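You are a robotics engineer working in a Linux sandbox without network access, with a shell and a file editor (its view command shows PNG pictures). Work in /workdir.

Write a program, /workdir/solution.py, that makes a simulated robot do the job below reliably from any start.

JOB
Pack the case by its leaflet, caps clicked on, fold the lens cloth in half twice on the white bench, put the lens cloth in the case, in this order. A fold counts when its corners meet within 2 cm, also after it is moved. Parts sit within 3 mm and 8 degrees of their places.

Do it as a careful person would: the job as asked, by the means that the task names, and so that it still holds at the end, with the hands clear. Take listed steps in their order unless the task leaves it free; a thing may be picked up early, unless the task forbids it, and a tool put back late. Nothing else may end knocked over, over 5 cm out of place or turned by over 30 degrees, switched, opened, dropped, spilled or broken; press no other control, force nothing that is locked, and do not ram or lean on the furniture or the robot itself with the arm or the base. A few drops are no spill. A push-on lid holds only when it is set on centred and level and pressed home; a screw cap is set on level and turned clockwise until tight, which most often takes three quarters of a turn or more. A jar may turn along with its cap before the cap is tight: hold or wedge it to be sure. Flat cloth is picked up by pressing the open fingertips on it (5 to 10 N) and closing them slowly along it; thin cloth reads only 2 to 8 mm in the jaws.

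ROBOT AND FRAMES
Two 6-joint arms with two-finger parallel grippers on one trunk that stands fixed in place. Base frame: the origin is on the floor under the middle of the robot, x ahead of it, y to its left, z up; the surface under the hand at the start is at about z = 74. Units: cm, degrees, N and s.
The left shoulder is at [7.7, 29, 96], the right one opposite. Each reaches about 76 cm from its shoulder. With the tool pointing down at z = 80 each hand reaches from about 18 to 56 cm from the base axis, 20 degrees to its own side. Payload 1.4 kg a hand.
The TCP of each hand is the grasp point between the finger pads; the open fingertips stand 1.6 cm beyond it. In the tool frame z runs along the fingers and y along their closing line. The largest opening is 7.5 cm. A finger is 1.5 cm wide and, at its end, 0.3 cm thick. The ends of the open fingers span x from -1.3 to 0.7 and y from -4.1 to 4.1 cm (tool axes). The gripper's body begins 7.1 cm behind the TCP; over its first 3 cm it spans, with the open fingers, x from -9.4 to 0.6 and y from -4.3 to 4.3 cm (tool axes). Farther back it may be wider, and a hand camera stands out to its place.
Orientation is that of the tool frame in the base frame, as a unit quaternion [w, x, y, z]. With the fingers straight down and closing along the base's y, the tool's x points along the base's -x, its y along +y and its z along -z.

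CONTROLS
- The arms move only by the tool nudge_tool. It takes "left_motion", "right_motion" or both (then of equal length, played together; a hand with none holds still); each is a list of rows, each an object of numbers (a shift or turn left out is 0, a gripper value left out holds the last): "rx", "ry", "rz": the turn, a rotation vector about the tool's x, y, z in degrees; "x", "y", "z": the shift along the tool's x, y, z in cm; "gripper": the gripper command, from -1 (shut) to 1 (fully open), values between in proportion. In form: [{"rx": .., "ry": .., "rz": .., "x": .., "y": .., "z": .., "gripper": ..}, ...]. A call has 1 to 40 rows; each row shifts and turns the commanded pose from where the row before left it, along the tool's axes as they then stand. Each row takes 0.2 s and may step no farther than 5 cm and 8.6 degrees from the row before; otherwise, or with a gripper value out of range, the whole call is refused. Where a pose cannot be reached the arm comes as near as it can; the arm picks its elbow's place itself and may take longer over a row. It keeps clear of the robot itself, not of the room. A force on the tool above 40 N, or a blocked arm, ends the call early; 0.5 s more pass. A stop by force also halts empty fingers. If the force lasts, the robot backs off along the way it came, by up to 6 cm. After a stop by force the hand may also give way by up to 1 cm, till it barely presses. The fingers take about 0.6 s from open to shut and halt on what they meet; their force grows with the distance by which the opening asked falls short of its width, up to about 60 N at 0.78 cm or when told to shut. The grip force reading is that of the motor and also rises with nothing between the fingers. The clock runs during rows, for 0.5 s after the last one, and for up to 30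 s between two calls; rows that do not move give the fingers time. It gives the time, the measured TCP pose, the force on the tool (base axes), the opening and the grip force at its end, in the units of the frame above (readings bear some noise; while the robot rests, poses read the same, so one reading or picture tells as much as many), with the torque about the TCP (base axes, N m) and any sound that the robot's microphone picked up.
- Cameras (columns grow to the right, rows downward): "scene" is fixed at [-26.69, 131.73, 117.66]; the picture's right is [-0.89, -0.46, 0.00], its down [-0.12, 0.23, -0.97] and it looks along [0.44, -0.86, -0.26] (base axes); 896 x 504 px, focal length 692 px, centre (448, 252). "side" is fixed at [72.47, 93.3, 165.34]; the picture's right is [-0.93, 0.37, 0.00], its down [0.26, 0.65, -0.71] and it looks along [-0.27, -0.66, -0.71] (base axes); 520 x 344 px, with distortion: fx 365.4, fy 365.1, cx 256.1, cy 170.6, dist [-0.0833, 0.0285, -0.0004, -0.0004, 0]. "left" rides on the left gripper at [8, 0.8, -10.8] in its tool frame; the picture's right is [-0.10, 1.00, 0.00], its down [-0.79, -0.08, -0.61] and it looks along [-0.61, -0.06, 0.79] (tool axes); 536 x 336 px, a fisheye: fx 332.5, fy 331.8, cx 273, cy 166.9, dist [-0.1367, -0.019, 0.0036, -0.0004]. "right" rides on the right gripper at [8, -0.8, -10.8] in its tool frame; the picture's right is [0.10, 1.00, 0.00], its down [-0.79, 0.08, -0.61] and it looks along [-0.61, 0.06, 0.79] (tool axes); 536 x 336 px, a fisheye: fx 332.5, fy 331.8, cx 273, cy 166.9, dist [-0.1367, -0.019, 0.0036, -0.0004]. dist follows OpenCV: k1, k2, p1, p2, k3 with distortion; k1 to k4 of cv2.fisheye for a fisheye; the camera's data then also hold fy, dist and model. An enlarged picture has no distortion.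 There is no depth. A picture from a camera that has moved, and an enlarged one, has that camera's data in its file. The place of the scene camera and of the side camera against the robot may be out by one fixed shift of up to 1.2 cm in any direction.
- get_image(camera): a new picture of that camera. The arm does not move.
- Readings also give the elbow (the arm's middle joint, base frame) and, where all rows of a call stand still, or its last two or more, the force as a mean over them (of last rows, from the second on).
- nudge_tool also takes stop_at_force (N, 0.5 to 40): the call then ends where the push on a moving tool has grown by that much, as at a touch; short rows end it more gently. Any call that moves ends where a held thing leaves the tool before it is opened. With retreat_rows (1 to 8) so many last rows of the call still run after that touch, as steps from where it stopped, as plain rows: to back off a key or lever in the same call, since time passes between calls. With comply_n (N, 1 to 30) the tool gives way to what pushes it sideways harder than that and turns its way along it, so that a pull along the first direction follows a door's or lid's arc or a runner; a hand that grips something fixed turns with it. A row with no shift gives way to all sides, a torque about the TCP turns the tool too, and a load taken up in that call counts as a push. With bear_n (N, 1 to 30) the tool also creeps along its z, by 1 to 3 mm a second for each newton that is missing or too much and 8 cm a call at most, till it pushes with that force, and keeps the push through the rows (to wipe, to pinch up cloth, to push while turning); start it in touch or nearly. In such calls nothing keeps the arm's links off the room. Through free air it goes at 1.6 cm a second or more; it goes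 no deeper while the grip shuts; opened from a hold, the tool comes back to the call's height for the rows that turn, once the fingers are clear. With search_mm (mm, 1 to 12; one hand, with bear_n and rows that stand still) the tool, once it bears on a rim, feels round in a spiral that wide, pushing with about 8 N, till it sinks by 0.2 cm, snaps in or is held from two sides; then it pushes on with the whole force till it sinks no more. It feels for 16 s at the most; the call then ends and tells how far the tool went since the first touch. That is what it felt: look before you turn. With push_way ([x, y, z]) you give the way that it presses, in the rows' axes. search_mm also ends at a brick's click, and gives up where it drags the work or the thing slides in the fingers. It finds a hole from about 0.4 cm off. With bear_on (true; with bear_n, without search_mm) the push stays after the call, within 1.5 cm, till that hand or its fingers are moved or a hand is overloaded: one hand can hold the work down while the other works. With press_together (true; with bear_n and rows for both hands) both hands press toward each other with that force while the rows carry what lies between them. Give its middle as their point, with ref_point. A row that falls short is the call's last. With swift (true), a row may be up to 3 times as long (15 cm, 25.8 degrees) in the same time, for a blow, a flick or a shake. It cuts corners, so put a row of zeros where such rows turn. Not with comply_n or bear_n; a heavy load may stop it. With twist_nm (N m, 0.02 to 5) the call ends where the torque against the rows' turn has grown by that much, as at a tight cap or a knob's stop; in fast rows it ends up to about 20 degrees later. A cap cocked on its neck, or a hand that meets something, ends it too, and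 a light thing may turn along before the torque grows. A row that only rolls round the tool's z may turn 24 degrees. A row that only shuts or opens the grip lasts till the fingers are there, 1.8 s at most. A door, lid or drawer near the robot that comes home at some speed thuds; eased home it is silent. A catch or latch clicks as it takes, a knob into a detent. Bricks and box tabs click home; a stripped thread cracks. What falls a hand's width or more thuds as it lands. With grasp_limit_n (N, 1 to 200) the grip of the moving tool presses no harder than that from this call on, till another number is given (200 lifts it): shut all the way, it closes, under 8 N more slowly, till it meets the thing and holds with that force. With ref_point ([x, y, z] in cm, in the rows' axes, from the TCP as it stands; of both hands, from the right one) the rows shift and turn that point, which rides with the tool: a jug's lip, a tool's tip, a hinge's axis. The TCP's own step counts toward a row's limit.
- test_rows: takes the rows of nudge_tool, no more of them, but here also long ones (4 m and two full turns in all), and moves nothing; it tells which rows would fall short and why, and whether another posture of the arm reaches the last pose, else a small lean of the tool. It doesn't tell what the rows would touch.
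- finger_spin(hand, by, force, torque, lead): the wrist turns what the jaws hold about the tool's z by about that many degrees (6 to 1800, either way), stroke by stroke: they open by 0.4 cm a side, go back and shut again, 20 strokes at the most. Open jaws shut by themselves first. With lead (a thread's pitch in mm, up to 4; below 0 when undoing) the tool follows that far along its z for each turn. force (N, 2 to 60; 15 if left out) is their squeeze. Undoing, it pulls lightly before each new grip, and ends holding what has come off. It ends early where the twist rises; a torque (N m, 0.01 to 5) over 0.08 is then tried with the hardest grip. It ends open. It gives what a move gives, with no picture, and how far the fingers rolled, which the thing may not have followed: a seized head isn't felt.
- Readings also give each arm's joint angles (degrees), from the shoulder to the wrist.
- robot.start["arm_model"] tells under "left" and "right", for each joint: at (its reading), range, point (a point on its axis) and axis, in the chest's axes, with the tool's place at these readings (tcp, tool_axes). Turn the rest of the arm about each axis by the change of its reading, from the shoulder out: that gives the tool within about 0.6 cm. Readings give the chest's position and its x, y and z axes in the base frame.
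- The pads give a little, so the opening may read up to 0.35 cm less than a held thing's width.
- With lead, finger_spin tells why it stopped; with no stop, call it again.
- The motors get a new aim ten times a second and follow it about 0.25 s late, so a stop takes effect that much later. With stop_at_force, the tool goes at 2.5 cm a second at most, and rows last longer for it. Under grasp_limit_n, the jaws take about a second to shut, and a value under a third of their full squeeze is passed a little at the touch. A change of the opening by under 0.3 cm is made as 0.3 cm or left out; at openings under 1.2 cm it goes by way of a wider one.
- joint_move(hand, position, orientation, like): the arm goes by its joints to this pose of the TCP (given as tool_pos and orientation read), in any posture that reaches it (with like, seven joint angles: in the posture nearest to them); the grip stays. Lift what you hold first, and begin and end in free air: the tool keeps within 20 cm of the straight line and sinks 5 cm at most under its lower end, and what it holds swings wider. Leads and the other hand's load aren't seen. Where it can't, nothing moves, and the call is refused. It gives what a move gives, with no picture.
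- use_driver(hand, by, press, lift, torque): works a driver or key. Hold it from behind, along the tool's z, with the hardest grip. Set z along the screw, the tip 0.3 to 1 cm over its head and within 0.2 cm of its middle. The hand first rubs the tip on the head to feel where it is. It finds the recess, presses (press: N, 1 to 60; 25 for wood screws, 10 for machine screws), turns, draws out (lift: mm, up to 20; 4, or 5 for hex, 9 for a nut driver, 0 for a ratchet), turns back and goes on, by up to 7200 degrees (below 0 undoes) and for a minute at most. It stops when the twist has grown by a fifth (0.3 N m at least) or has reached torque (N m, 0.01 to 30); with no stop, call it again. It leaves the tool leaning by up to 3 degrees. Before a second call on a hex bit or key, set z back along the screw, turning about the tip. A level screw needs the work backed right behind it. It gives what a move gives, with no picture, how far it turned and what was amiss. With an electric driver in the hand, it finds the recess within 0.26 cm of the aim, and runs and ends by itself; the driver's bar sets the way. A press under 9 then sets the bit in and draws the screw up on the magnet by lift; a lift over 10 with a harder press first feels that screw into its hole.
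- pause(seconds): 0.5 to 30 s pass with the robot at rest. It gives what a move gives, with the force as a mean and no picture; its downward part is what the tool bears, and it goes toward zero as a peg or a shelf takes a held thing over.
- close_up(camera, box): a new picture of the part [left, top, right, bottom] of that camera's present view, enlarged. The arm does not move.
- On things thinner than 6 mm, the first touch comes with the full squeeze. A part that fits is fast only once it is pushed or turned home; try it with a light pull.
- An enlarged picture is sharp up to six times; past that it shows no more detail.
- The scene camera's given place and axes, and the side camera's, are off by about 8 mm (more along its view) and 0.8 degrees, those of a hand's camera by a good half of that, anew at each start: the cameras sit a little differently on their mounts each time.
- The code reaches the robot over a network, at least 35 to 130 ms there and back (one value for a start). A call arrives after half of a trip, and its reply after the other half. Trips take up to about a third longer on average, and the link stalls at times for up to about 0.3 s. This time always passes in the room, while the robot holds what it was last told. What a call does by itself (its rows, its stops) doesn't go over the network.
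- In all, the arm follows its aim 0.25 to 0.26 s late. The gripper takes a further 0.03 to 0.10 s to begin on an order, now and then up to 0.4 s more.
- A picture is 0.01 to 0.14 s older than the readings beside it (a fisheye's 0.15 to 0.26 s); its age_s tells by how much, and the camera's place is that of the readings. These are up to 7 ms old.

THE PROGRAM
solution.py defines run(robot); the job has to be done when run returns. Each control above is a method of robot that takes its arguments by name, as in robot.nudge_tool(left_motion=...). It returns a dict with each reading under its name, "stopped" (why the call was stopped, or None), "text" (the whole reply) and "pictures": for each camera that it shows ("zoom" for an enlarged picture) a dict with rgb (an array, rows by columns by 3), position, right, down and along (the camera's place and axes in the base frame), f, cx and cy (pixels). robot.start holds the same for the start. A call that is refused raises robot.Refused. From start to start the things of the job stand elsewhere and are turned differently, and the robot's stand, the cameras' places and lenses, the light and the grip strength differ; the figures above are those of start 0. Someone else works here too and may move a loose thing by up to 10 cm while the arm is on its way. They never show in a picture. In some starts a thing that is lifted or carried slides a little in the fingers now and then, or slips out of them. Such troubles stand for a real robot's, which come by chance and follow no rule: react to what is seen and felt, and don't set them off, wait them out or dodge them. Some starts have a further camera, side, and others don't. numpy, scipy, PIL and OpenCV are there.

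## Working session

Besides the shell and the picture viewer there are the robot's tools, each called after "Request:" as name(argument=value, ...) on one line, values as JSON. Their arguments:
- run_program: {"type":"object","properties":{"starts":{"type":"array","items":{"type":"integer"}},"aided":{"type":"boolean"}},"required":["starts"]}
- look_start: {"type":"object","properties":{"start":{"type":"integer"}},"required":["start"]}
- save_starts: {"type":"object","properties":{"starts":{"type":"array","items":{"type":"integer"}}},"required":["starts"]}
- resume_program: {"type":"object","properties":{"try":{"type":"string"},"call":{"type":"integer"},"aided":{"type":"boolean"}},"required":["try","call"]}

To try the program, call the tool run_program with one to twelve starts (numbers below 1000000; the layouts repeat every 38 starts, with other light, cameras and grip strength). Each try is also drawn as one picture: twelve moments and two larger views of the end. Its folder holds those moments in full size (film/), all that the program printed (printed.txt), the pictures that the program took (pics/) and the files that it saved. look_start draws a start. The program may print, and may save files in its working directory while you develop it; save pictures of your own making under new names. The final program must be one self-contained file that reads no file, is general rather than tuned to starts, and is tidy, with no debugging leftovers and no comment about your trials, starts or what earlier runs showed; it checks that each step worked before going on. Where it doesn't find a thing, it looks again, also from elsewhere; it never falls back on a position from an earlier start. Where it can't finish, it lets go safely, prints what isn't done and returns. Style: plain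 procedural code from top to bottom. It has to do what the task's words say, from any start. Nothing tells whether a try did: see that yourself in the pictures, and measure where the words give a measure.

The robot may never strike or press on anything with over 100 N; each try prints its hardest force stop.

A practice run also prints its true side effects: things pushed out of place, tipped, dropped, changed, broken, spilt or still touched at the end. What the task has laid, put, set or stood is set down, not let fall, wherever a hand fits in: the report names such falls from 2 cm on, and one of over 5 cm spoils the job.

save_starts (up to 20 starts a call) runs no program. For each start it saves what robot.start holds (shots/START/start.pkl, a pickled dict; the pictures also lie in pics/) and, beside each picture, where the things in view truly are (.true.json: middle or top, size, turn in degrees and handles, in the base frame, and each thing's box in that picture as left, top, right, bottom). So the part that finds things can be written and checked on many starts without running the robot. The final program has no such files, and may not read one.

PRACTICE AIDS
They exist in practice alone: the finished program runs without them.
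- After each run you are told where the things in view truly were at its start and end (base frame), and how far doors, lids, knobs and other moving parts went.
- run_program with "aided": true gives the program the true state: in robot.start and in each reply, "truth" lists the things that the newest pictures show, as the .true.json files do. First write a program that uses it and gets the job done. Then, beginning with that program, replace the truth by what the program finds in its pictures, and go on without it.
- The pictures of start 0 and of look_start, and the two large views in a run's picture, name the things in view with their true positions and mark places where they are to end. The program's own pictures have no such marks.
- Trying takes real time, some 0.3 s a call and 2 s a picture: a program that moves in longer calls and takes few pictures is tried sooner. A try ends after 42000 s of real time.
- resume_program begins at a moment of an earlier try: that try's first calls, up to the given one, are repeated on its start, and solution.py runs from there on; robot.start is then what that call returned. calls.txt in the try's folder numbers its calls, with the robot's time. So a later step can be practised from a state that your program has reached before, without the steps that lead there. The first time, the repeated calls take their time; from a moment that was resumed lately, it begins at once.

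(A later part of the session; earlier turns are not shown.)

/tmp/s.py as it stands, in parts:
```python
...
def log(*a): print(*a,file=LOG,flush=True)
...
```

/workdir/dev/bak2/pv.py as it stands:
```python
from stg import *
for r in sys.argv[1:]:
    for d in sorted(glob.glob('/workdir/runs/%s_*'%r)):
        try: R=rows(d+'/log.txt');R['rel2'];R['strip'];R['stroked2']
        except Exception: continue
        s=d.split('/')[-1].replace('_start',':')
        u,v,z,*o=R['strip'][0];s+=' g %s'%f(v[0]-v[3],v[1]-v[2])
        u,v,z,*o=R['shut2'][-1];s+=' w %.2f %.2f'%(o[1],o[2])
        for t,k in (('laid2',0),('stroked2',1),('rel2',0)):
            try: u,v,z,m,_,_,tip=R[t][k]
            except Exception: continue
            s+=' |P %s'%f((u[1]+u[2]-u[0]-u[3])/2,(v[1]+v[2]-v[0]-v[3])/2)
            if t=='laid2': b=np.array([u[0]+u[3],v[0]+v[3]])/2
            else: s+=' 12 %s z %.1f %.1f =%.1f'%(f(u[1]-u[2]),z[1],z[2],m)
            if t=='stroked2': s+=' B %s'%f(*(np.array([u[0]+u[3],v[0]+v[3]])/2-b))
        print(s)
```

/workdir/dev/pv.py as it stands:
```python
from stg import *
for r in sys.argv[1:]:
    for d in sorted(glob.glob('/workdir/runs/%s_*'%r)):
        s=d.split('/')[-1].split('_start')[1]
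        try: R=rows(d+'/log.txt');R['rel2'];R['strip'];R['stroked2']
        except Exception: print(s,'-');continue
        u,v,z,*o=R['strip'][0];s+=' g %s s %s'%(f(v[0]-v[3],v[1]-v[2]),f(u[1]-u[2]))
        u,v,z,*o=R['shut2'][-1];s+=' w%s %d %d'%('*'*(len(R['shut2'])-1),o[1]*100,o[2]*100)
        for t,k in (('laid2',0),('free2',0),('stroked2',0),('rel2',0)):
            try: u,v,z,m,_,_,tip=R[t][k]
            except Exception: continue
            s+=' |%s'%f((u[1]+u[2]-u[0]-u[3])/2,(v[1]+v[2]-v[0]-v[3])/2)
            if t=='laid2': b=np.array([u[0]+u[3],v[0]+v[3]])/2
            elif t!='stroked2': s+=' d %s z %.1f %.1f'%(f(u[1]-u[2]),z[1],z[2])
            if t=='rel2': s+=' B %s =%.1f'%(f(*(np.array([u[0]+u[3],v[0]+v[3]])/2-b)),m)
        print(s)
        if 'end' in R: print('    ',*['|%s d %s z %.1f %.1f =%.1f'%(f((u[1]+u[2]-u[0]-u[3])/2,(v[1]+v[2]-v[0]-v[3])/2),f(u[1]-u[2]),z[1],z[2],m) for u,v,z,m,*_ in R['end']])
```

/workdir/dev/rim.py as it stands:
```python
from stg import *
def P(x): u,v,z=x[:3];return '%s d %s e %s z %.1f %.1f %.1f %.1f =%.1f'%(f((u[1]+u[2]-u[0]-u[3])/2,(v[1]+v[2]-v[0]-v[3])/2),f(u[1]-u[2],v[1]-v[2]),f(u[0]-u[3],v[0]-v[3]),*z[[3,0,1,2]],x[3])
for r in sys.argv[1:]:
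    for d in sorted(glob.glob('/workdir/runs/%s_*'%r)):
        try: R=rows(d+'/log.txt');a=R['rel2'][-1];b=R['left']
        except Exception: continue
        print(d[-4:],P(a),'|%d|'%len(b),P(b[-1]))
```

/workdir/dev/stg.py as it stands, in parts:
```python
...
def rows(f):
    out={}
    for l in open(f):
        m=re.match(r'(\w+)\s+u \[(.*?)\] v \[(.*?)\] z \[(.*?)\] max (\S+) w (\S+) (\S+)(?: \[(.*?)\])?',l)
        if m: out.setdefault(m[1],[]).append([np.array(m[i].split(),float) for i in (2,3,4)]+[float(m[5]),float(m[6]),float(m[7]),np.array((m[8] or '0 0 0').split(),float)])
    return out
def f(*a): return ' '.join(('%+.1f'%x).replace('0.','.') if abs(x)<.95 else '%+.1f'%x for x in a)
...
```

```bash
cd /workdir/dev; cat > wt.py <<'E'
from stg import *
out=[]
for r in sys.argv[1:]:
    for d in sorted(glob.glob('/workdir/runs/%s_*'%r)):
        try: R=rows(d+'/log.txt');R['rel2'];R['strip'];R['stroked2']
        except Exception: continue
        u,v,z,*o=R['strip'][0];g=(v[0]-v[3],v[1]-v[2],u[1]-u[2])
        w=R['shut2'][-1][4];wl=R['laid2'][0][4];ww=R['way2'][0][4]
        u,v,z,m,_,_,tip=R['laid2'][0];b=np.array([u[0]+u[3],v[0]+v[3]])/2;t=tip[:2]-b
        u,v,z,m,*_=R['rel2'][0];P=((u[1]+u[2]-u[0]-u[3])/2,(v[1]+v[2]-v[0]-v[3])/2)
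        out.append((ww,'%s %s w %.2f %.2f %.2f g %s tip %s P %s P-tip %s d %s =%.1f'%(r,d[-4:],w,ww,wl,f(*g),f(*t),f(*P),f(*(P-t)),f(u[1]-u[2]),m)))
for o in sorted(out): print(o[1])
E
python3 wt.py 106 107 108 109 110
```

```text
107 2968 w 0.17 0.17 0.17 g +.7 +1.7 +1.7 tip -2.5 -1.9 P +.8 -.0 P-tip +3.2 +1.8 d +.1 =2.0
108 3070 w 0.17 0.17 0.17 g -.1 +3.3 +2.8 tip -2.4 -4.2 P -.5 -2.6 P-tip +1.9 +1.6 d +2.7 =6.8
106 2852 w 0.18 0.18 0.18 g -.1 +1.5 +1.4 tip -3.0 -1.6 P +1.0 -.6 P-tip +4.0 +1.0 d +2.2 =3.2
109 3234 w 0.18 0.18 0.18 g +.1 +.0 +.7 tip -3.5 -2.0 P +.6 +.2 P-tip +4.1 +2.2 d +1.1 =1.9
106 2856 w 0.19 0.19 0.19 g +.2 -.1 +.8 tip -2.2 -5.5 P +2.6 -2.7 P-tip +4.7 +2.9 d +.2 =5.0
108 3089 w 0.22 0.19 0.19 g -.2 +.6 +1.4 tip -2.0 -2.5 P +2.3 -.0 P-tip +4.3 +2.5 d -.7 =3.5
106 2853 w 0.20 0.20 0.20 g +.2 -.0 +.5 tip -2.7 -2.9 P -.2 -.7 P-tip +2.5 +2.2 d +1.8 =2.2
109 3317 w 0.20 0.20 0.20 g +.2 +.2 +.7 tip -2.3 -2.4 P +.4 -.1 P-tip +2.7 +2.2 d +1.5 =1.9
107 2975 w 0.21 0.21 0.21 g +.0 +.2 +.7 tip -2.0 -1.6 P +.5 -.3 P-tip +2.4 +1.4 d +1.5 =1.9
109 3279 w 0.21 0.21 0.21 g +.2 +.3 +.7 tip -2.3 -2.6 P +.5 -.6 P-tip +2.8 +2.0 d +1.2 =1.7
110 3421 w 0.21 0.21 0.21 g +3.6 -.4 -1.1 tip -4.3 -.1 P +.1 +2.1 P-tip +4.4 +2.2 d +1.4 =4.3
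106 2861 w 0.23 0.22 0.22 g +.2 -.2 +.5 tip -3.5 -2.0 P -.5 +.8 P-tip +3.0 +2.8 d +1.2 =2.5
107 2918 w 0.22 0.22 0.22 g -.1 -.4 +.6 tip -2.8 -2.0 P +1.2 -.1 P-tip +4.1 +1.9 d +.9 =1.9
108 3044 w 0.22 0.22 0.22 g +.6 +.0 +.5 tip -3.4 -2.2 P +.4 -1.0 P-tip +3.8 +1.2 d +1.8 =2.1
109 3310 w 0.22 0.22 0.22 g +.4 +.0 +.6 tip -3.8 -1.9 P -.1 +.9 P-tip +3.7 +2.8 d +1.0 =2.6
107 2937 w 0.23 0.23 0.23 g +1.0 -.2 +.5 tip -2.7 +.5 P -1.1 +1.1 P-tip +1.5 +.6 d +1.8 =3.3
107 3013 w 0.23 0.23 0.23 g +.2 +.2 +.7 tip -1.9 -2.2 P +.8 -.6 P-tip +2.8 +1.7 d +1.4 =2.3
108 3120 w 0.40 0.23 0.23 g +1.8 -.0 -.1 tip -4.3 -2.2 P +1.3 +.8 P-tip +5.6 +3.0 d +.8 =2.4
108 3158 w 0.23 0.23 0.23 g -.1 -.1 +.7 tip -3.0 -2.5 P +1.5 -.6 P-tip +4.5 +1.9 d +1.7 =3.0
110 3453 w 0.23 0.23 0.23 g +.2 -.2 +.4 tip -2.5 -1.8 P +1.1 -.9 P-tip +3.6 +.9 d +.5 =2.1
107 2994 w 0.24 0.24 0.24 g -.2 -.4 +.7 tip -2.4 -2.6 P +1.5 -.1 P-tip +3.9 +2.5 d +1.1 =2.5
108 3108 w 0.24 0.24 0.24 g +1.1 -.4 -.3 tip -3.6 -2.0 P -.3 +1.1 P-tip +3.2 +3.1 d +1.3 =2.2
106 2850 w 0.25 0.25 0.25 g -.4 -.4 +.7 tip -3.1 -3.3 P -.1 +.1 P-tip +3.0 +3.4 d +2.4 =2.4
106 2857 w 0.25 0.25 0.25 g +.4 +.2 +.6 tip -2.6 -2.4 P +.0 +.2 P-tip +2.6 +2.6 d +1.0 =1.6
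106 2869 w 0.25 0.25 0.25 g +.0 -.1 +.4 tip -2.9 -2.3 P +.6 -.1 P-tip +3.5 +2.2 d +.7 =1.4
110 3449 w 0.25 0.25 0.25 g +.6 -.0 +.3 tip -2.8 -2.7 P +1.3 -.8 P-tip +4.1 +1.9 d +.9 =2.3
106 2854 w 0.26 0.26 0.26 g +.7 +.4 +.5 tip -3.4 -1.3 P -.5 +.2 P-tip +3.0 +1.5 d +.9 =1.8
106 2876 w 0.27 0.26 0.26 g +.1 -.5 +.4 tip -3.1 -3.4 P +.4 -.2 P-tip +3.5 +3.2 d +.6 =1.2
108 3165 w 0.26 0.26 0.26 g +.2 +.1 +.8 tip -2.3 -1.7 P +.5 +.4 P-tip +2.8 +2.1 d +1.3 =1.8
108 3184 w 0.26 0.26 0.26 g -.8 -.2 +1.0 tip -3.1 -2.1 P +.2 +.7 P-tip +3.3 +2.8 d +.7 =1.6
108 3051 w 0.27 0.27 0.27 g +.6 +.2 +.4 tip -2.6 -1.8 P +.3 +.8 P-tip +2.9 +2.6 d +1.3 =2.0
108 3127 w 0.27 0.27 0.27 g -.1 -.9 +.4 tip -2.5 -1.6 P +.5 +1.0 P-tip +3.0 +2.6 d +.0 =1.8
110 3430 w 0.30 0.27 0.30 g -.0 +.0 +.8 tip -2.7 -1.7 P +.8 +.4 P-tip +3.5 +2.1 d +1.3 =2.3
108 3082 w 0.28 0.28 0.28 g +1.1 -.3 -.3 tip -3.9 -2.7 P -.2 +.4 P-tip +3.7 +3.0 d +1.5 =2.1
107 3006 w 0.36 0.36 0.36 g +.7 +.1 +.4 tip -3.5 -1.6 P +.7 -.1 P-tip +4.2 +1.5 d +1.1 =1.9
109 3222 w 0.36 0.36 0.36 g +.2 -.4 +.4 tip -3.2 -2.0 P +.5 -.0 P-tip +3.6 +2.0 d +.9 =1.3
110 3431 w 0.38 0.36 0.36 g +.5 -.3 +.3 tip -2.7 -2.1 P +.1 +.0 P-tip +2.8 +2.1 d +.6 =1.3
107 2892 w 0.38 0.38 0.38 g +.6 +.0 +.5 tip -3.1 -2.3 P -5.1 -.1 P-tip -2.0 +2.2 d -1.9 =6.5
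107 2956 w 0.38 0.38 0.38 g +.3 -.4 +.4 tip -2.7 -2.2 P +.5 -.3 P-tip +3.2 +1.9 d +1.2 =1.5
109 3272 w 0.39 0.39 0.39 g +.5 -.1 +.4 tip -3.3 -2.2 P +.3 -.2 P-tip +3.7 +2.0 d +.9 =1.4
109 3336 w 0.40 0.40 0.40 g -.3 -.4 +.5 tip -3.3 -2.0 P -.2 +.4 P-tip +3.2 +2.5 d +.8 =1.5
109 3203 w 0.42 0.42 0.42 g +.2 +.1 +.6 tip -2.5 -2.5 P +.4 -.2 P-tip +2.9 +2.3 d +1.1 =1.8
110 3424 w 0.42 0.42 0.42 g +.7 +.4 +.5 tip -3.4 -2.0 P +.5 +.6 P-tip +4.0 +2.6 d +.8 =2.0
106 2859 w 0.43 0.43 0.43 g +.6 -.3 +.1 tip -3.0 -2.3 P -.3 +.2 P-tip +2.7 +2.5 d +1.2 =1.6
107 2899 w 0.46 0.43 0.43 g +.5 +.1 +.6 tip -2.2 -2.2 P +.5 +.5 P-tip +2.8 +2.7 d +.9 =1.9
109 3196 w 0.43 0.43 0.43 g +1.3 -.1 +.2 tip -3.6 -2.4 P +.0 +.6 P-tip +3.6 +3.0 d +1.1 =2.0
109 3260 w 0.47 0.43 0.47 g +.0 -.3 +.4 tip -3.1 -2.2 P +.2 +.4 P-tip +3.3 +2.6 d +1.0 =1.5
107 3032 w 0.44 0.44 0.44 g -.1 -.3 +.6 tip -2.5 -2.4 P +.5 +.4 P-tip +3.1 +2.8 d +1.1 =1.8
109 3241 w 0.44 0.44 0.44 g +.6 -.0 +.4 tip -1.9 -1.9 P -.1 +.6 P-tip +1.8 +2.5 d +1.2 =1.8
110 3444 w 0.44 0.44 0.44 g +.5 -.1 +.4 tip -3.4 -3.1 P +.5 -.4 P-tip +3.9 +2.8 d +.7 =1.6
108 3146 w 0.45 0.45 0.45 g +.1 -.2 +.8 tip -2.9 -2.2 P +.2 +.4 P-tip +3.2 +2.6 d +.8 =1.4
109 3298 w 0.45 0.45 0.45 g +.2 -.2 +.6 tip -2.9 -2.5 P +.2 +.4 P-tip +3.1 +3.0 d +1.2 =1.6
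110 3448 w 0.48 0.45 0.45 g +.6 -.0 +.4 tip -2.6 -2.0 P +.1 +.2 P-tip +2.7 +2.2 d +1.1 =1.6
107 2930 w 0.47 0.47 0.47 g +.8 +.0 +.4 tip -3.2 -2.3 P +.1 +.0 P-tip +3.3 +2.3 d +1.1 =1.5
110 3426 w 0.47 0.47 0.47 g +1.5 +.0 +.1 tip -3.1 -2.1 P +.2 +1.3 P-tip +3.3 +3.5 d +1.2 =2.5
110 3441 w 0.50 0.49 0.50 g +.8 +.0 +.2 tip -3.2 -2.3 P +.3 -.1 P-tip +3.5 +2.2 d +1.0 =1.5
110 3425 w 0.51 0.51 0.51 g +.3 -.1 +.4 tip -2.5 -1.9 P +.4 -.4 P-tip +2.9 +1.5 d +1.1 =1.8
110 3420 w 0.94 0.94 0.94 g -.5 -.4 +.7 tip -3.2 -2.5 P +.1 +.4 P-tip +3.3 +2.9 d +.6 =1.3
```

```bash
cd /workdir/dev; python3 pv.py 100 101 102 103 104 105 106 107 108 109 110 | grep '\*' | cut -c1-200; for r in 106 107 108; do for d in ../runs/${r}_*; do echo -n "${d: -4} $(head -1 $d/printed.txt | cut -c1-70); "; done; echo; done; cat zm.py
```

```text
2588 g +.6 +.0 s +.6 w* 24 24 |-2.7 +1.0 |-4.0 +1.0 d -.4 z 0.7 0.3 |+.1 +1.3 |+.7 +1.8 d +2.4 z 1.3 1.3 B +.9 -.3 =4.4
2671 g -.2 +.2 s +.9 w** 18 28 |-4.6 -7.7 |-3.3 -7.2 d +8.2 z 0.9 0.5 |-2.8 -6.7 |-3.5 -6.8 d +9.2 z 1.0 0.5 B +.1 -.5 =14.5
2740 g -2.1 +.1 s +2.0 w* 15 23 |-7.7 -5.6 |-6.6 -5.5 d +9.5 z 0.3 1.5 |-4.6 -5.9 |-5.1 -5.5 d +7.8 z 0.4 0.5 B -.4 -.5 =13.7
2747 g +.8 +.2 s +.4 w* 107 26 |-3.5 -3.4 |-1.2 -2.2 d +2.2 z 2.1 1.6 |+.3 -1.7 |+.1 -1.8 d +1.9 z 1.4 1.3 B -.2 -.4 =2.7
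2778 g +1.1 +.1 s +.8 w* 15 34 |-7.0 -6.5 |-6.0 -6.2 d +9.0 z 2.0 1.4 |-3.7 -5.9 |-3.8 -5.7 d +6.7 z 2.0 0.6 B -.6 +.1 =13.2
2785 g +1.1 -.1 s +.3 w***** 21 25 |-8.6 -9.0 |-9.1 -8.4 d +4.0 z 0.5 1.7 |-5.8 -9.0 |-3.4 -7.9 d +11.4 z 0.8 1.0 B -.3 +.0 =16.1
2937 g +1.0 -.2 s +.5 w* 23 34 |-3.7 +.5 |-1.7 +.9 d +1.9 z 0.4 0.7 |-1.1 +1.1 |-1.1 +1.1 d +1.8 z 0.7 0.4 B -.5 +.4 =3.3
3070 g -.1 +3.3 s +2.8 w* 17 17 |-3.4 -3.2 |-2.2 -2.4 d +3.8 z 1.6 0.3 |-.5 -2.7 |-.5 -2.6 d +2.7 z 1.3 0.4 B -.8 +.2 =6.8
2850 PACK OK; 2851 PACK OK; 2852 PACK OK; 2853 PACK OK; 2854 PACK OK; 2856 PACK OK; 2857 PACK OK; 2859 PACK OK; 2860 PACK OK; 2861 PACK OK; 2869 PACK OK; 2876 PACK OK; 
2892 {'GAPE': 5.9, 'STAND': 2.1, 'TILT': 4.0}; 2899 {'GAPE': 5.9, 'STAND': 2.1, 'TILT': 4.0}; 2918 {'GAPE': 5.9, 'STAND': 2.1, 'TILT': 4.0}; 2930 {'GAPE': 5.9, 'STAND': 2.1, 'TILT': 4.0}; 2937 {'GAPE': 5.9, 'STAND': 2.1, 'TILT': 4.0}; 2956 {'GAPE': 5.9, 'STAND': 2.1, 'TILT': 4.0}; 2968 {'GAPE': 5.9, 'STAND': 2.1, 'TILT': 4.0, 'SWING': 0.4}; 2975 {'GAPE': 5.9, 'STAND': 2.1, 'TILT': 4.0, 'SWING': 0.4}; 2994 {'GAPE': 5.9, 'STAND': 2.1, 'TILT': 4.0, 'SWING': 0.4}; 3006 {'GAPE': 5.9, 'STAND': 2.1, 'TILT': 4.0, 'SWING': 0.4}; 3013 {'GAPE': 5.9, 'STAND': 2.1, 'TILT': 4.0, 'SWING': 0.4}; 3032 {'GAPE': 5.9, 'STAND': 2.1, 'TILT': 4.0, 'SWING': 0.4}; 
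3044 {'SWING': 1.4}; 3051 {'SWING': 1.4}; 3070 {'SKEW': 10}; 3082 {'SKEW': -10}; 3089 {'SKEW': 10}; 3108 {'SKEW': -10}; 3120 {'DRIFT': 0.25}; 3127 {'DRIFT': 0.25}; 3146 {'DRIFT': -0.25}; 3158 {'ROLL': {'left': 45, 'right': 45}}; 3165 {'DRIFT': -0.25}; 3184 {'ROLL': {'left': 45, 'right': 45}}; 
"""montage of zooms: python3 zm.py run size start.."""
import cv2,glob,sys,numpy as np
n=int(sys.argv[2]);cols=[]
for d in sorted(glob.glob('/workdir/runs/%s_*'%sys.argv[1])):
    if sys.argv[3:] and d.split('start')[-1] not in sys.argv[3:]: continue
    F=sorted(glob.glob(d+'/z*.png'));tags=list(dict.fromkeys(f.split('_')[-1] for f in F))
    cols.append([cv2.resize(cv2.imread([f for f in F if f.endswith('_'+t)][-1 if t[:4]=='lift' else 0]),(n,n),interpolation=cv2.INTER_AREA) for t in tags])
m=max(map(len,cols));cv2.imwrite('/workdir/v/a.png',np.hstack([np.vstack(c+[np.zeros((n,n,3),np.uint8)]*(m-len(c))) for c in cols]))
```

```bash
cd /workdir/dev; python3 zm.py 110 220 3449 3453 3430 3425 3431 3444
```

```text
(no output)
```

View /workdir/v/a.png

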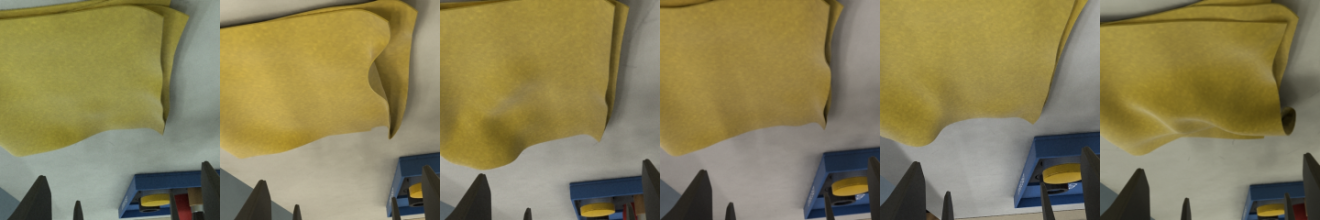

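```bash
cd /workdir/dev; python3 zm.py 109 200 3234 3317 3279 3310 3222 3272 3203 3260
```

```text
Traceback (most recent call last):
  File "/workdir/dev/zm.py", line 8, in <module>
    m=max(map(len,cols));cv2.imwrite('/workdir/v/a.png',np.hstack([np.vstack(c+[np.zeros((n,n,3),np.uint8)]*(m-len(c))) for c in cols]))
                                                                   ~~~~~~~~~^^^^^^^^^^^^^^^^^^^^^^^^^^^^^^^^^^^^^^^^^^^
ValueError: need at least one array to concatenate
```

View /workdir/v/a.png

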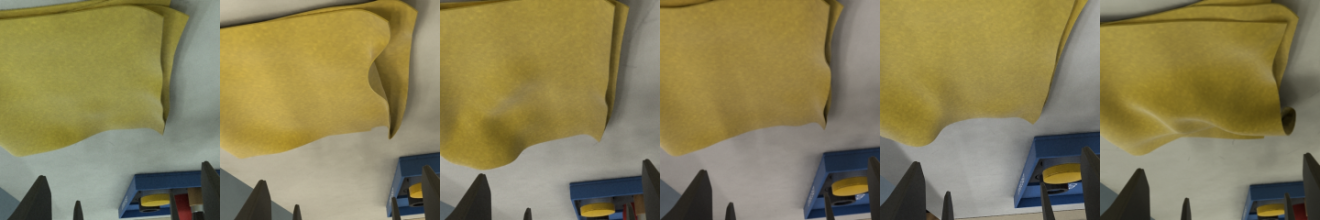

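```bash
cd /workdir/dev; ls ../runs/107_start2975 ../runs/106_start2853| head -40; python3 zm.py 107 200 2975 3013 2918 2994 2956 2899 3032 2930
```

```text
../runs/106_start2853:
calls.txt
d.pkl
film
film.png
log.txt
pics
printed.txt
solution.py
z00_lifted2.png
z01_laid2.png
z02_free2.png
z03_rel2.png

../runs/107_start2975:
calls.txt
d.pkl
film
film.png
log.txt
pics
printed.txt
solution.py
z00_lifted2.png
z01_laid2.png
z02_free2.png
z03_rel2.png
```

View /workdir/v/a.png

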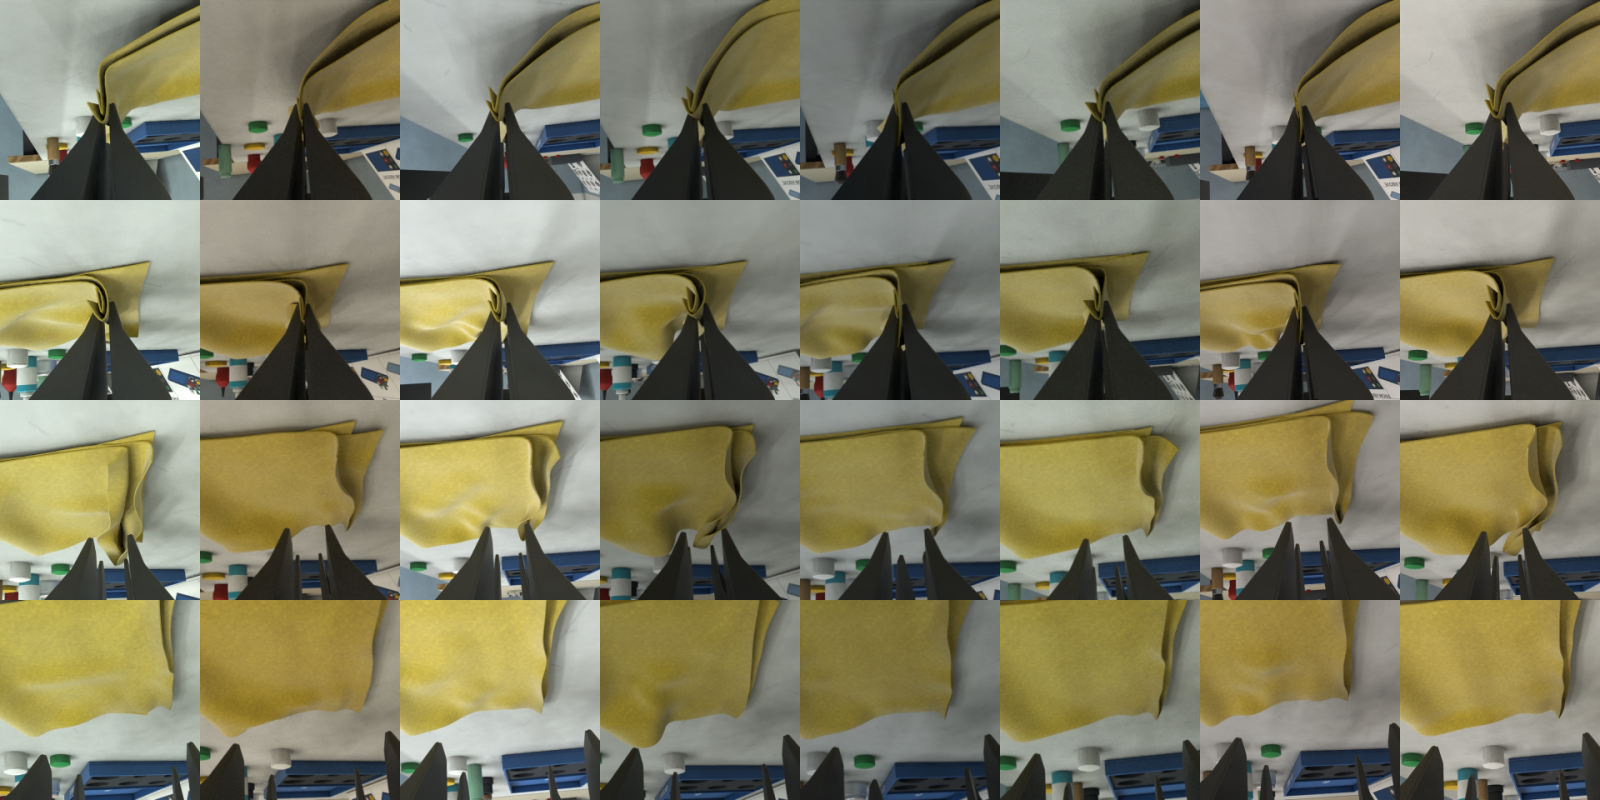

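```bash
cd /workdir/dev; cat > fl.py <<'E'
from stg import *
import pickle
out=[]
num=lambda s:np.array(re.findall(r'-?\d+\.?\d*',s),float)
for r in sys.argv[1:]:
    for d in sorted(glob.glob('/workdir/runs/%s_*'%r)):
        try: R=rows(d+'/log.txt');R['rel2'];R['strip'];R['stroked2']
        except Exception: continue
        if len(R['shut2'])>1: continue
        u,v,z,*o=R['strip'][0];g=(v[0]-v[3],v[1]-v[2],u[1]-u[2])
        u,v,z,m,w,_,tw=R['way2'][0];fw=(u[0]+u[3])/2;e=u[0]-u[3]
        u,v,z,m,_,_,tl=R['laid2'][0];fl=(u[0]+u[3])/2
        u,v,z,m,*_=R['free2'][0];Pf=(u[1]+u[2]-u[0]-u[3])/2
        u,v,z,m,*_=R['rel2'][0];P=(u[1]+u[2]-u[0]-u[3])/2
        if m>3.6: continue
        out.append((w>.32,tl[0]-tw[0],P,'%s %s w %.2f s %s travel %.1f  z %.1f far moved %s e %s P %s d %s'%(r,d[-4:],w,f(g[2]),tl[0]-tw[0],tw[2],f(fl-fw),f(e),f(Pf,P),f(u[1]-u[2]))))
for o in sorted(out): print(o[-1])
for k in (0,1):
    a=np.array([o[1:3] for o in out if o[0]==k]);print(a.mean(0),a.std(0),np.corrcoef(a.T)[0,1],np.polyfit(*a.T,1))
E
python3 fl.py 107 108 109 110
```

```text
108 3108 w 0.24 s -.3 travel 11.1  z 10.0 far moved +.5 e -.4 P -1.1 -.3 d +1.3
108 3082 w 0.28 s -.3 travel 12.0  z 10.3 far moved +.1 e -.2 P -2.8 -.2 d +1.5
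110 3453 w 0.23 s +.4 travel 12.0  z 10.2 far moved +.2 e -.2 P -.1 +1.1 d +.5
110 3449 w 0.25 s +.3 travel 12.0  z 10.5 far moved +.2 e +.0 P +.2 +1.3 d +.9
109 3310 w 0.22 s +.6 travel 12.1  z 10.3 far moved +.1 e -.7 P -1.3 -.1 d +1.0
108 3184 w 0.26 s +1.0 travel 12.3  z 10.1 far moved +.3 e +.4 P -.3 +.2 d +.7
109 3234 w 0.18 s +.7 travel 12.3  z 10.3 far moved +.2 e +.3 P +.1 +.6 d +1.1
108 3120 w 0.23 s -.1 travel 12.3  z 10.1 far moved +.4 e -.3 P -4.4 +1.3 d +.8
108 3127 w 0.27 s +.4 travel 12.4  z 10.2 far moved +.4 e +.0 P -.9 +.5 d +.0
110 3430 w 0.27 s +.8 travel 12.4  z 10.4 far moved +.3 e +.7 P -3.9 +.8 d +1.3
108 3044 w 0.22 s +.5 travel 12.5  z 10.3 far moved +.4 e +.4 P -.1 +.4 d +1.8
107 2918 w 0.22 s +.6 travel 12.6  z 10.1 far moved +.3 e +.1 P +.4 +1.2 d +.9
107 2994 w 0.24 s +.7 travel 12.6  z 10.3 far moved +.4 e +.3 P +.8 +1.5 d +1.1
108 3051 w 0.27 s +.4 travel 13.1  z 10.2 far moved +.3 e +.5 P -.7 +.3 d +1.3
109 3279 w 0.21 s +.7 travel 13.2  z 10.1 far moved +.5 e +.7 P -.3 +.5 d +1.2
107 2968 w 0.17 s +1.7 travel 13.4  z 10.2 far moved -.0 e +1.4 P -.1 +.8 d +.1
108 3165 w 0.26 s +.8 travel 13.4  z 10.2 far moved +.3 e +.7 P +.0 +.5 d +1.3
108 3158 w 0.23 s +.7 travel 13.5  z 10.4 far moved +.4 e +.4 P +1.2 +1.5 d +1.7
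107 2975 w 0.21 s +.7 travel 13.9  z 10.0 far moved +.9 e +.3 P -.0 +.5 d +1.5
107 3013 w 0.23 s +.7 travel 13.9  z 10.1 far moved +.6 e +.6 P +.5 +.8 d +1.4
109 3317 w 0.20 s +.7 travel 14.0  z 10.0 far moved +.6 e +.4 P -.0 +.4 d +1.5
108 3089 w 0.19 s +1.4 travel 14.1  z 9.9 far moved +.3 e +1.4 P -.7 +2.3 d -.7
110 3424 w 0.42 s +.5 travel 11.8  z 10.7 far moved +.0 e +.6 P -.2 +.5 d +.8
110 3444 w 0.44 s +.4 travel 11.9  z 10.4 far moved +.1 e +.2 P -.0 +.5 d +.7
109 3260 w 0.43 s +.4 travel 12.1  z 10.2 far moved +.2 e +.3 P -.5 +.2 d +1.0
109 3272 w 0.39 s +.4 travel 12.2  z 10.2 far moved +.1 e +.2 P -.5 +.3 d +.9
110 3426 w 0.47 s +.1 travel 12.3  z 10.3 far moved +.2 e +.0 P -.2 +.2 d +1.2
109 3222 w 0.36 s +.4 travel 12.3  z 10.2 far moved +.3 e +.2 P -.4 +.5 d +.9
110 3441 w 0.49 s +.2 travel 12.4  z 10.2 far moved +.2 e +.1 P -.6 +.3 d +1.0
107 3032 w 0.44 s +.6 travel 12.4  z 10.3 far moved +.5 e +.0 P -.7 +.5 d +1.1
110 3431 w 0.36 s +.3 travel 12.5  z 10.1 far moved +.1 e +.1 P -.9 +.1 d +.6
107 2956 w 0.38 s +.4 travel 12.5  z 10.2 far moved +.1 e +.1 P -.5 +.5 d +1.2
107 3006 w 0.36 s +.4 travel 12.5  z 10.1 far moved +.2 e +.2 P -.1 +.7 d +1.1
109 3298 w 0.45 s +.6 travel 12.7  z 10.3 far moved +.0 e +.3 P -.4 +.2 d +1.2
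107 2930 w 0.47 s +.4 travel 12.8  z 10.2 far moved +.2 e +.2 P -.6 +.1 d +1.1
110 3420 w 0.94 s +.7 travel 12.8  z 10.2 far moved +.9 e +.4 P -.5 +.1 d +.6
107 2899 w 0.43 s +.6 travel 12.8  z 10.0 far moved +.4 e +.0 P -1.1 +.5 d +.9
108 3146 w 0.45 s +.8 travel 12.9  z 10.2 far moved +.2 e +.4 P -.4 +.2 d +.8
109 3336 w 0.40 s +.5 travel 12.9  z 10.3 far moved +.8 e +.4 P -1.1 -.2 d +.8
109 3196 w 0.43 s +.2 travel 12.9  z 10.2 far moved +.2 e +.1 P -.6 +.0 d +1.1
109 3241 w 0.44 s +.4 travel 13.3  z 9.9 far moved +.0 e +.3 P -.8 -.1 d +1.2
110 3448 w 0.45 s +.4 travel 13.3  z 10.2 far moved +.6 e +.3 P -.6 +.1 d +1.1
109 3203 w 0.42 s +.6 travel 13.4  z 9.9 far moved +.5 e +.6 P -.5 +.4 d +1.1
110 3425 w 0.51 s +.4 travel 13.4  z 10.2 far moved +.3 e +.3 P -.4 +.4 d +1.1
[12.77727273  0.70454545] [0.78446961 0.61771373] 0.38480302321109766 [ 0.30300487 -3.16703038]
[12.64090909  0.29772727] [0.44990816 0.21714955] -0.4061497119894783 [-0.1960294   2.77571706]
```

```bash
cd /workdir/dev; python3 rim.py 110 106; grep -h -E '^(rel2|nipped|left|drag )' ../runs/110_start3424/log.txt ../runs/110_start3444/log.txt ../runs/110_start3420/log.txt| cut -c1-130
```

```text
3420 +.1 +.4 d +.6 -.6 e +.3 +.1 z 0.1 0.2 0.5 1.2 =1.3 |2| -.5 -.2 d +1.0 -.4 e +.6 -.1 z 0.6 0.7 1.0 1.8 =1.7
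3421 +.1 +2.1 d +1.4 -.2 e -1.3 +3.8 z 0.1 0.1 1.0 0.6 =4.3 |2| -.3 +1.6 d +2.9 -.4 e -.5 +3.0 z 0.6 0.6 1.3 1.2 =4.0
3424 +.5 +.6 d +.8 +.1 e +.7 +.9 z 0.1 0.2 1.3 1.6 =2.0 |2| +.1 +.6 d +1.3 -.2 e +.8 +.4 z 0.6 0.7 1.7 2.2 =1.9
3425 +.4 -.4 d +1.1 -.3 e +.8 +.6 z 0.1 0.2 1.0 1.2 =1.8 |2| +.2 -.6 d +1.6 -.4 e +1.0 +.2 z 0.6 0.6 1.5 1.7 =1.9
3426 +.2 +1.3 d +1.2 -.1 e +.3 +1.4 z 0.1 0.1 0.8 1.4 =2.5 |2| -.8 +1.2 d +2.1 -.5 e +.3 +1.1 z 0.6 0.6 1.5 1.8 =2.9
3430 +.8 +.4 d +1.3 +.0 e +1.2 +.7 z 0.1 0.1 1.1 1.4 =2.3 |2| +1.0 +.1 d +1.0 -.4 e +1.4 +.2 z 0.6 0.6 1.6 1.9 =2.4
3431 +.1 +.0 d +.6 -.4 e +.2 +.6 z 0.1 0.2 1.1 1.3 =1.3 |2| +.3 -.4 d +.7 -.5 e +.5 +.5 z 0.6 0.7 1.6 1.7 =1.4
3441 +.3 -.1 d +1.0 -.1 e +.3 +1.0 z 0.1 0.1 1.0 1.4 =1.5 |2| -.4 -.4 d +1.3 -.3 e +.5 +.7 z 0.6 0.7 1.5 1.8 =1.8
3444 +.5 -.4 d +.7 -.4 e +.5 +.8 z 0.1 0.2 1.2 1.5 =1.6 |2| -.1 -.5 d +1.6 -.5 e +.7 +.4 z 0.6 0.7 1.8 1.9 =1.8
3448 +.1 +.2 d +1.1 -.2 e +1.1 +.7 z 0.1 0.2 1.1 1.5 =1.6 |2| -.3 -.1 d +1.3 -.4 e +.7 +.2 z 0.6 1.9 2.0 2.0 =1.6
3449 +1.3 -.8 d +.9 -.5 e +.3 +.7 z 0.1 0.1 0.9 1.2 =2.3 |2| +1.5 -1.5 d +.9 -.6 e +.6 +.4 z 0.6 0.7 1.3 1.6 =2.9
3453 +1.1 -.9 d +.5 +.3 e +.0 +1.3 z 0.1 0.2 1.0 0.9 =2.1 |2| +.6 -.8 d +1.1 -.6 e +.6 +.9 z 0.6 0.7 1.7 1.6 =1.9
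2850 -.1 +.1 d +2.4 +.1 e +.7 +.7 z 0.1 0.1 1.4 1.2 =2.4 |2| -.5 -.6 d +2.3 -.5 e +.9 +.4 z 0.6 0.7 1.9 2.0 =2.5
2852 +1.0 -.6 d +2.2 +.4 e -.6 +2.3 z 0.1 0.1 1.4 0.6 =3.2 |2| +.7 -.4 d +1.4 +.0 e -.3 +2.4 z 0.6 0.6 1.9 0.8 =2.6
2853 -.2 -.7 d +1.8 -.7 e +1.5 +.5 z 0.1 0.1 1.4 0.4 =2.2 |2| -.5 -.8 d +2.1 -.9 e +1.4 +.2 z 0.6 0.6 1.8 0.9 =2.5
2854 -.5 +.2 d +.9 +.4 e +.7 +1.0 z 0.1 0.2 1.0 1.4 =1.8 |2| -1.0 +.2 d +1.5 -.1 e +1.0 +.4 z 0.6 0.7 1.7 1.8 =2.6
2856 +2.6 -2.7 d +.2 -1.7 e +.7 +1.3 z 0.1 0.2 1.7 1.0 =5.0 |2| +2.5 -2.7 d +.9 -1.3 e +.8 +.7 z 0.6 0.7 2.1 1.3 =4.7
2857 +.0 +.2 d +1.0 -.1 e +.8 +.7 z 0.1 0.2 1.2 1.5 =1.6 |2| +.2 +.1 d +1.3 -.2 e +1.1 +.2 z 0.6 0.7 1.6 2.0 =1.7
2859 -.3 +.2 d +1.2 -.5 e +.2 +.6 z 0.1 0.2 0.9 1.3 =1.6 |2| -0.9 +.2 d +1.2 -.6 e +.3 +.7 z 0.6 0.7 1.5 1.7 =2.0
2861 -.5 +.8 d +1.2 -.8 e +.0 +1.6 z 0.1 0.1 1.0 1.2 =2.5 |2| -1.4 -.3 d +1.2 -.9 e +.1 +1.2 z 0.6 0.7 1.7 1.8 =2.3
2869 +.6 -.1 d +.7 -.3 e +.2 +.5 z 0.1 0.2 1.0 1.2 =1.4 |2| +.3 -.5 d +.9 -.5 e +.3 +.3 z 0.6 0.7 1.5 1.7 =1.4
2876 +.4 -.2 d +.6 -.5 e +.2 +.3 z 0.1 0.2 1.0 1.2 =1.2 |2| -.0 -.1 d +.4 -.5 e +.1 +.3 z 0.6 0.7 1.8 1.8 =1.3
rel2    u [14.8 15.4 14.6 14.1] v [1.5 1.7 1.6 0.6] z [0.2 1.3 1.6 0.1] max 2.0 w 7.23 7.23 [11.2 -1.   7.3] 550
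drag right [33.05 11.08] 246.80140686035156 [66.8 25. ] 26 70
nipped  u [ 0.6  1.1  0.  -0.1] v [-0.3  0.   0.  -1. ] z [0.2 1.5 1.7 0.1] max 2.1 w 7.5 0.23 [-10.8 -11.6   0.2] 567
left    u [ 0.5  1.1  0.  -0.2] v [-0.3 -0.1  0.  -1. ] z [0.2 1.2 1.7 0.1] max 1.9 w 7.5 4.6 [-10.9 -11.6   7.3] 575
drag right [ 33.02 -29.46] 268.2642936706543 [-91.74  15.  ] 46 46
nipped  u [ 0.6  1.1  0.  -0.1] v [-0.4 -0.1  0.  -1.1] z [0.2 1.2 1.6 0.1] max 2.0 w 7.5 0.75 [-10.4 -11.2  -0.1] 594
left    u [1.  1.3 0.  0.2] v [-0.5 -0.2  0.  -0.9] z [0.7 1.7 2.2 0.6] max 1.9 w 7.5 4.55 [ -9.5 -10.5   7.3] 605
rel2    u [5.9 6.5 5.8 5.4] v [2.5 1.5 1.9 1.7] z [0.2 1.2 1.5 0.1] max 1.6 w 7.23 7.22 [ 2.3 -0.8  7.2] 556
drag right [28.74 15.23] 229.08561658859253 [49.09 15.  ] 31 68
nipped  u [ 0.4  1.   0.  -0.3] v [ 0.4 -0.5  0.  -0.1] z [0.2 1.3 1.6 0.1] max 1.8 w 7.5 0.42 [-11.  -11.4   0.2] 575
left    u [0.9 1.5 0.  0.2] v [ 0.3 -0.5  0.  -0.2] z [0.2 1.2 1.4 0.1] max 1.7 w 7.5 4.59 [-10.6 -11.3   7.1] 584
drag right [ 31.42 -34.66] 269.02898025512695 [-90.97  15.  ] 38 38
nipped  u [1.  1.5 0.  0.4] v [ 0.3 -0.5  0.  -0.2] z [0.2 1.3 1.4 0.1] max 1.7 w 7.5 0.29 [-10.8 -11.7  -0.3] 603
left    u [1.3 1.6 0.  0.6] v [ 0.4 -0.5  0.   0. ] z [0.7 1.8 1.9 0.6] max 1.8 w 7.5 4.62 [ -9.8 -10.7   7.1] 613
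rel2    u [14.7 15.  14.4 14.4] v [0.7 0.7 1.3 0.6] z [0.2 0.5 1.2 0.1] max 1.3 w 7.18 6.94 [11.7 -1.9  6.7] 567
drag right [35.35 12.25] 213.69007110595703 [33.69 25.  ] 30 71
nipped  u [0.6 0.8 0.  0.1] v [-0.6 -0.6  0.  -0.6] z [0.2 0.6 1.3 0.1] max 1.4 w 7.45 0.23 [-11.4 -12.2  -0. ] 590
left    u [0.7 0.8 0.  0.3] v [-0.3 -0.4  0.  -0.4] z [0.1 0.5 1.2 0.1] max 1.4 w 7.45 4.33 [-11.5 -12.3   6.7] 598
drag right [ 36.48 -31.76] 266.53177642822266 [-93.47  15.  ] 43 43
nipped  u [1.2 0.9 0.  0.7] v [-0.4 -0.4  0.  -0.3] z [0.2 0.6 1.3 0.1] max 1.6 w 7.45 0.2 [-11.1 -12.1  -0.4] 616
left    u [1.3 1.  0.  0.7] v [-0.1 -0.4  0.  -0. ] z [0.7 1.  1.8 0.6] max 1.7 w 7.45 4.56 [ -9.8 -10.6   6.5] 626
```

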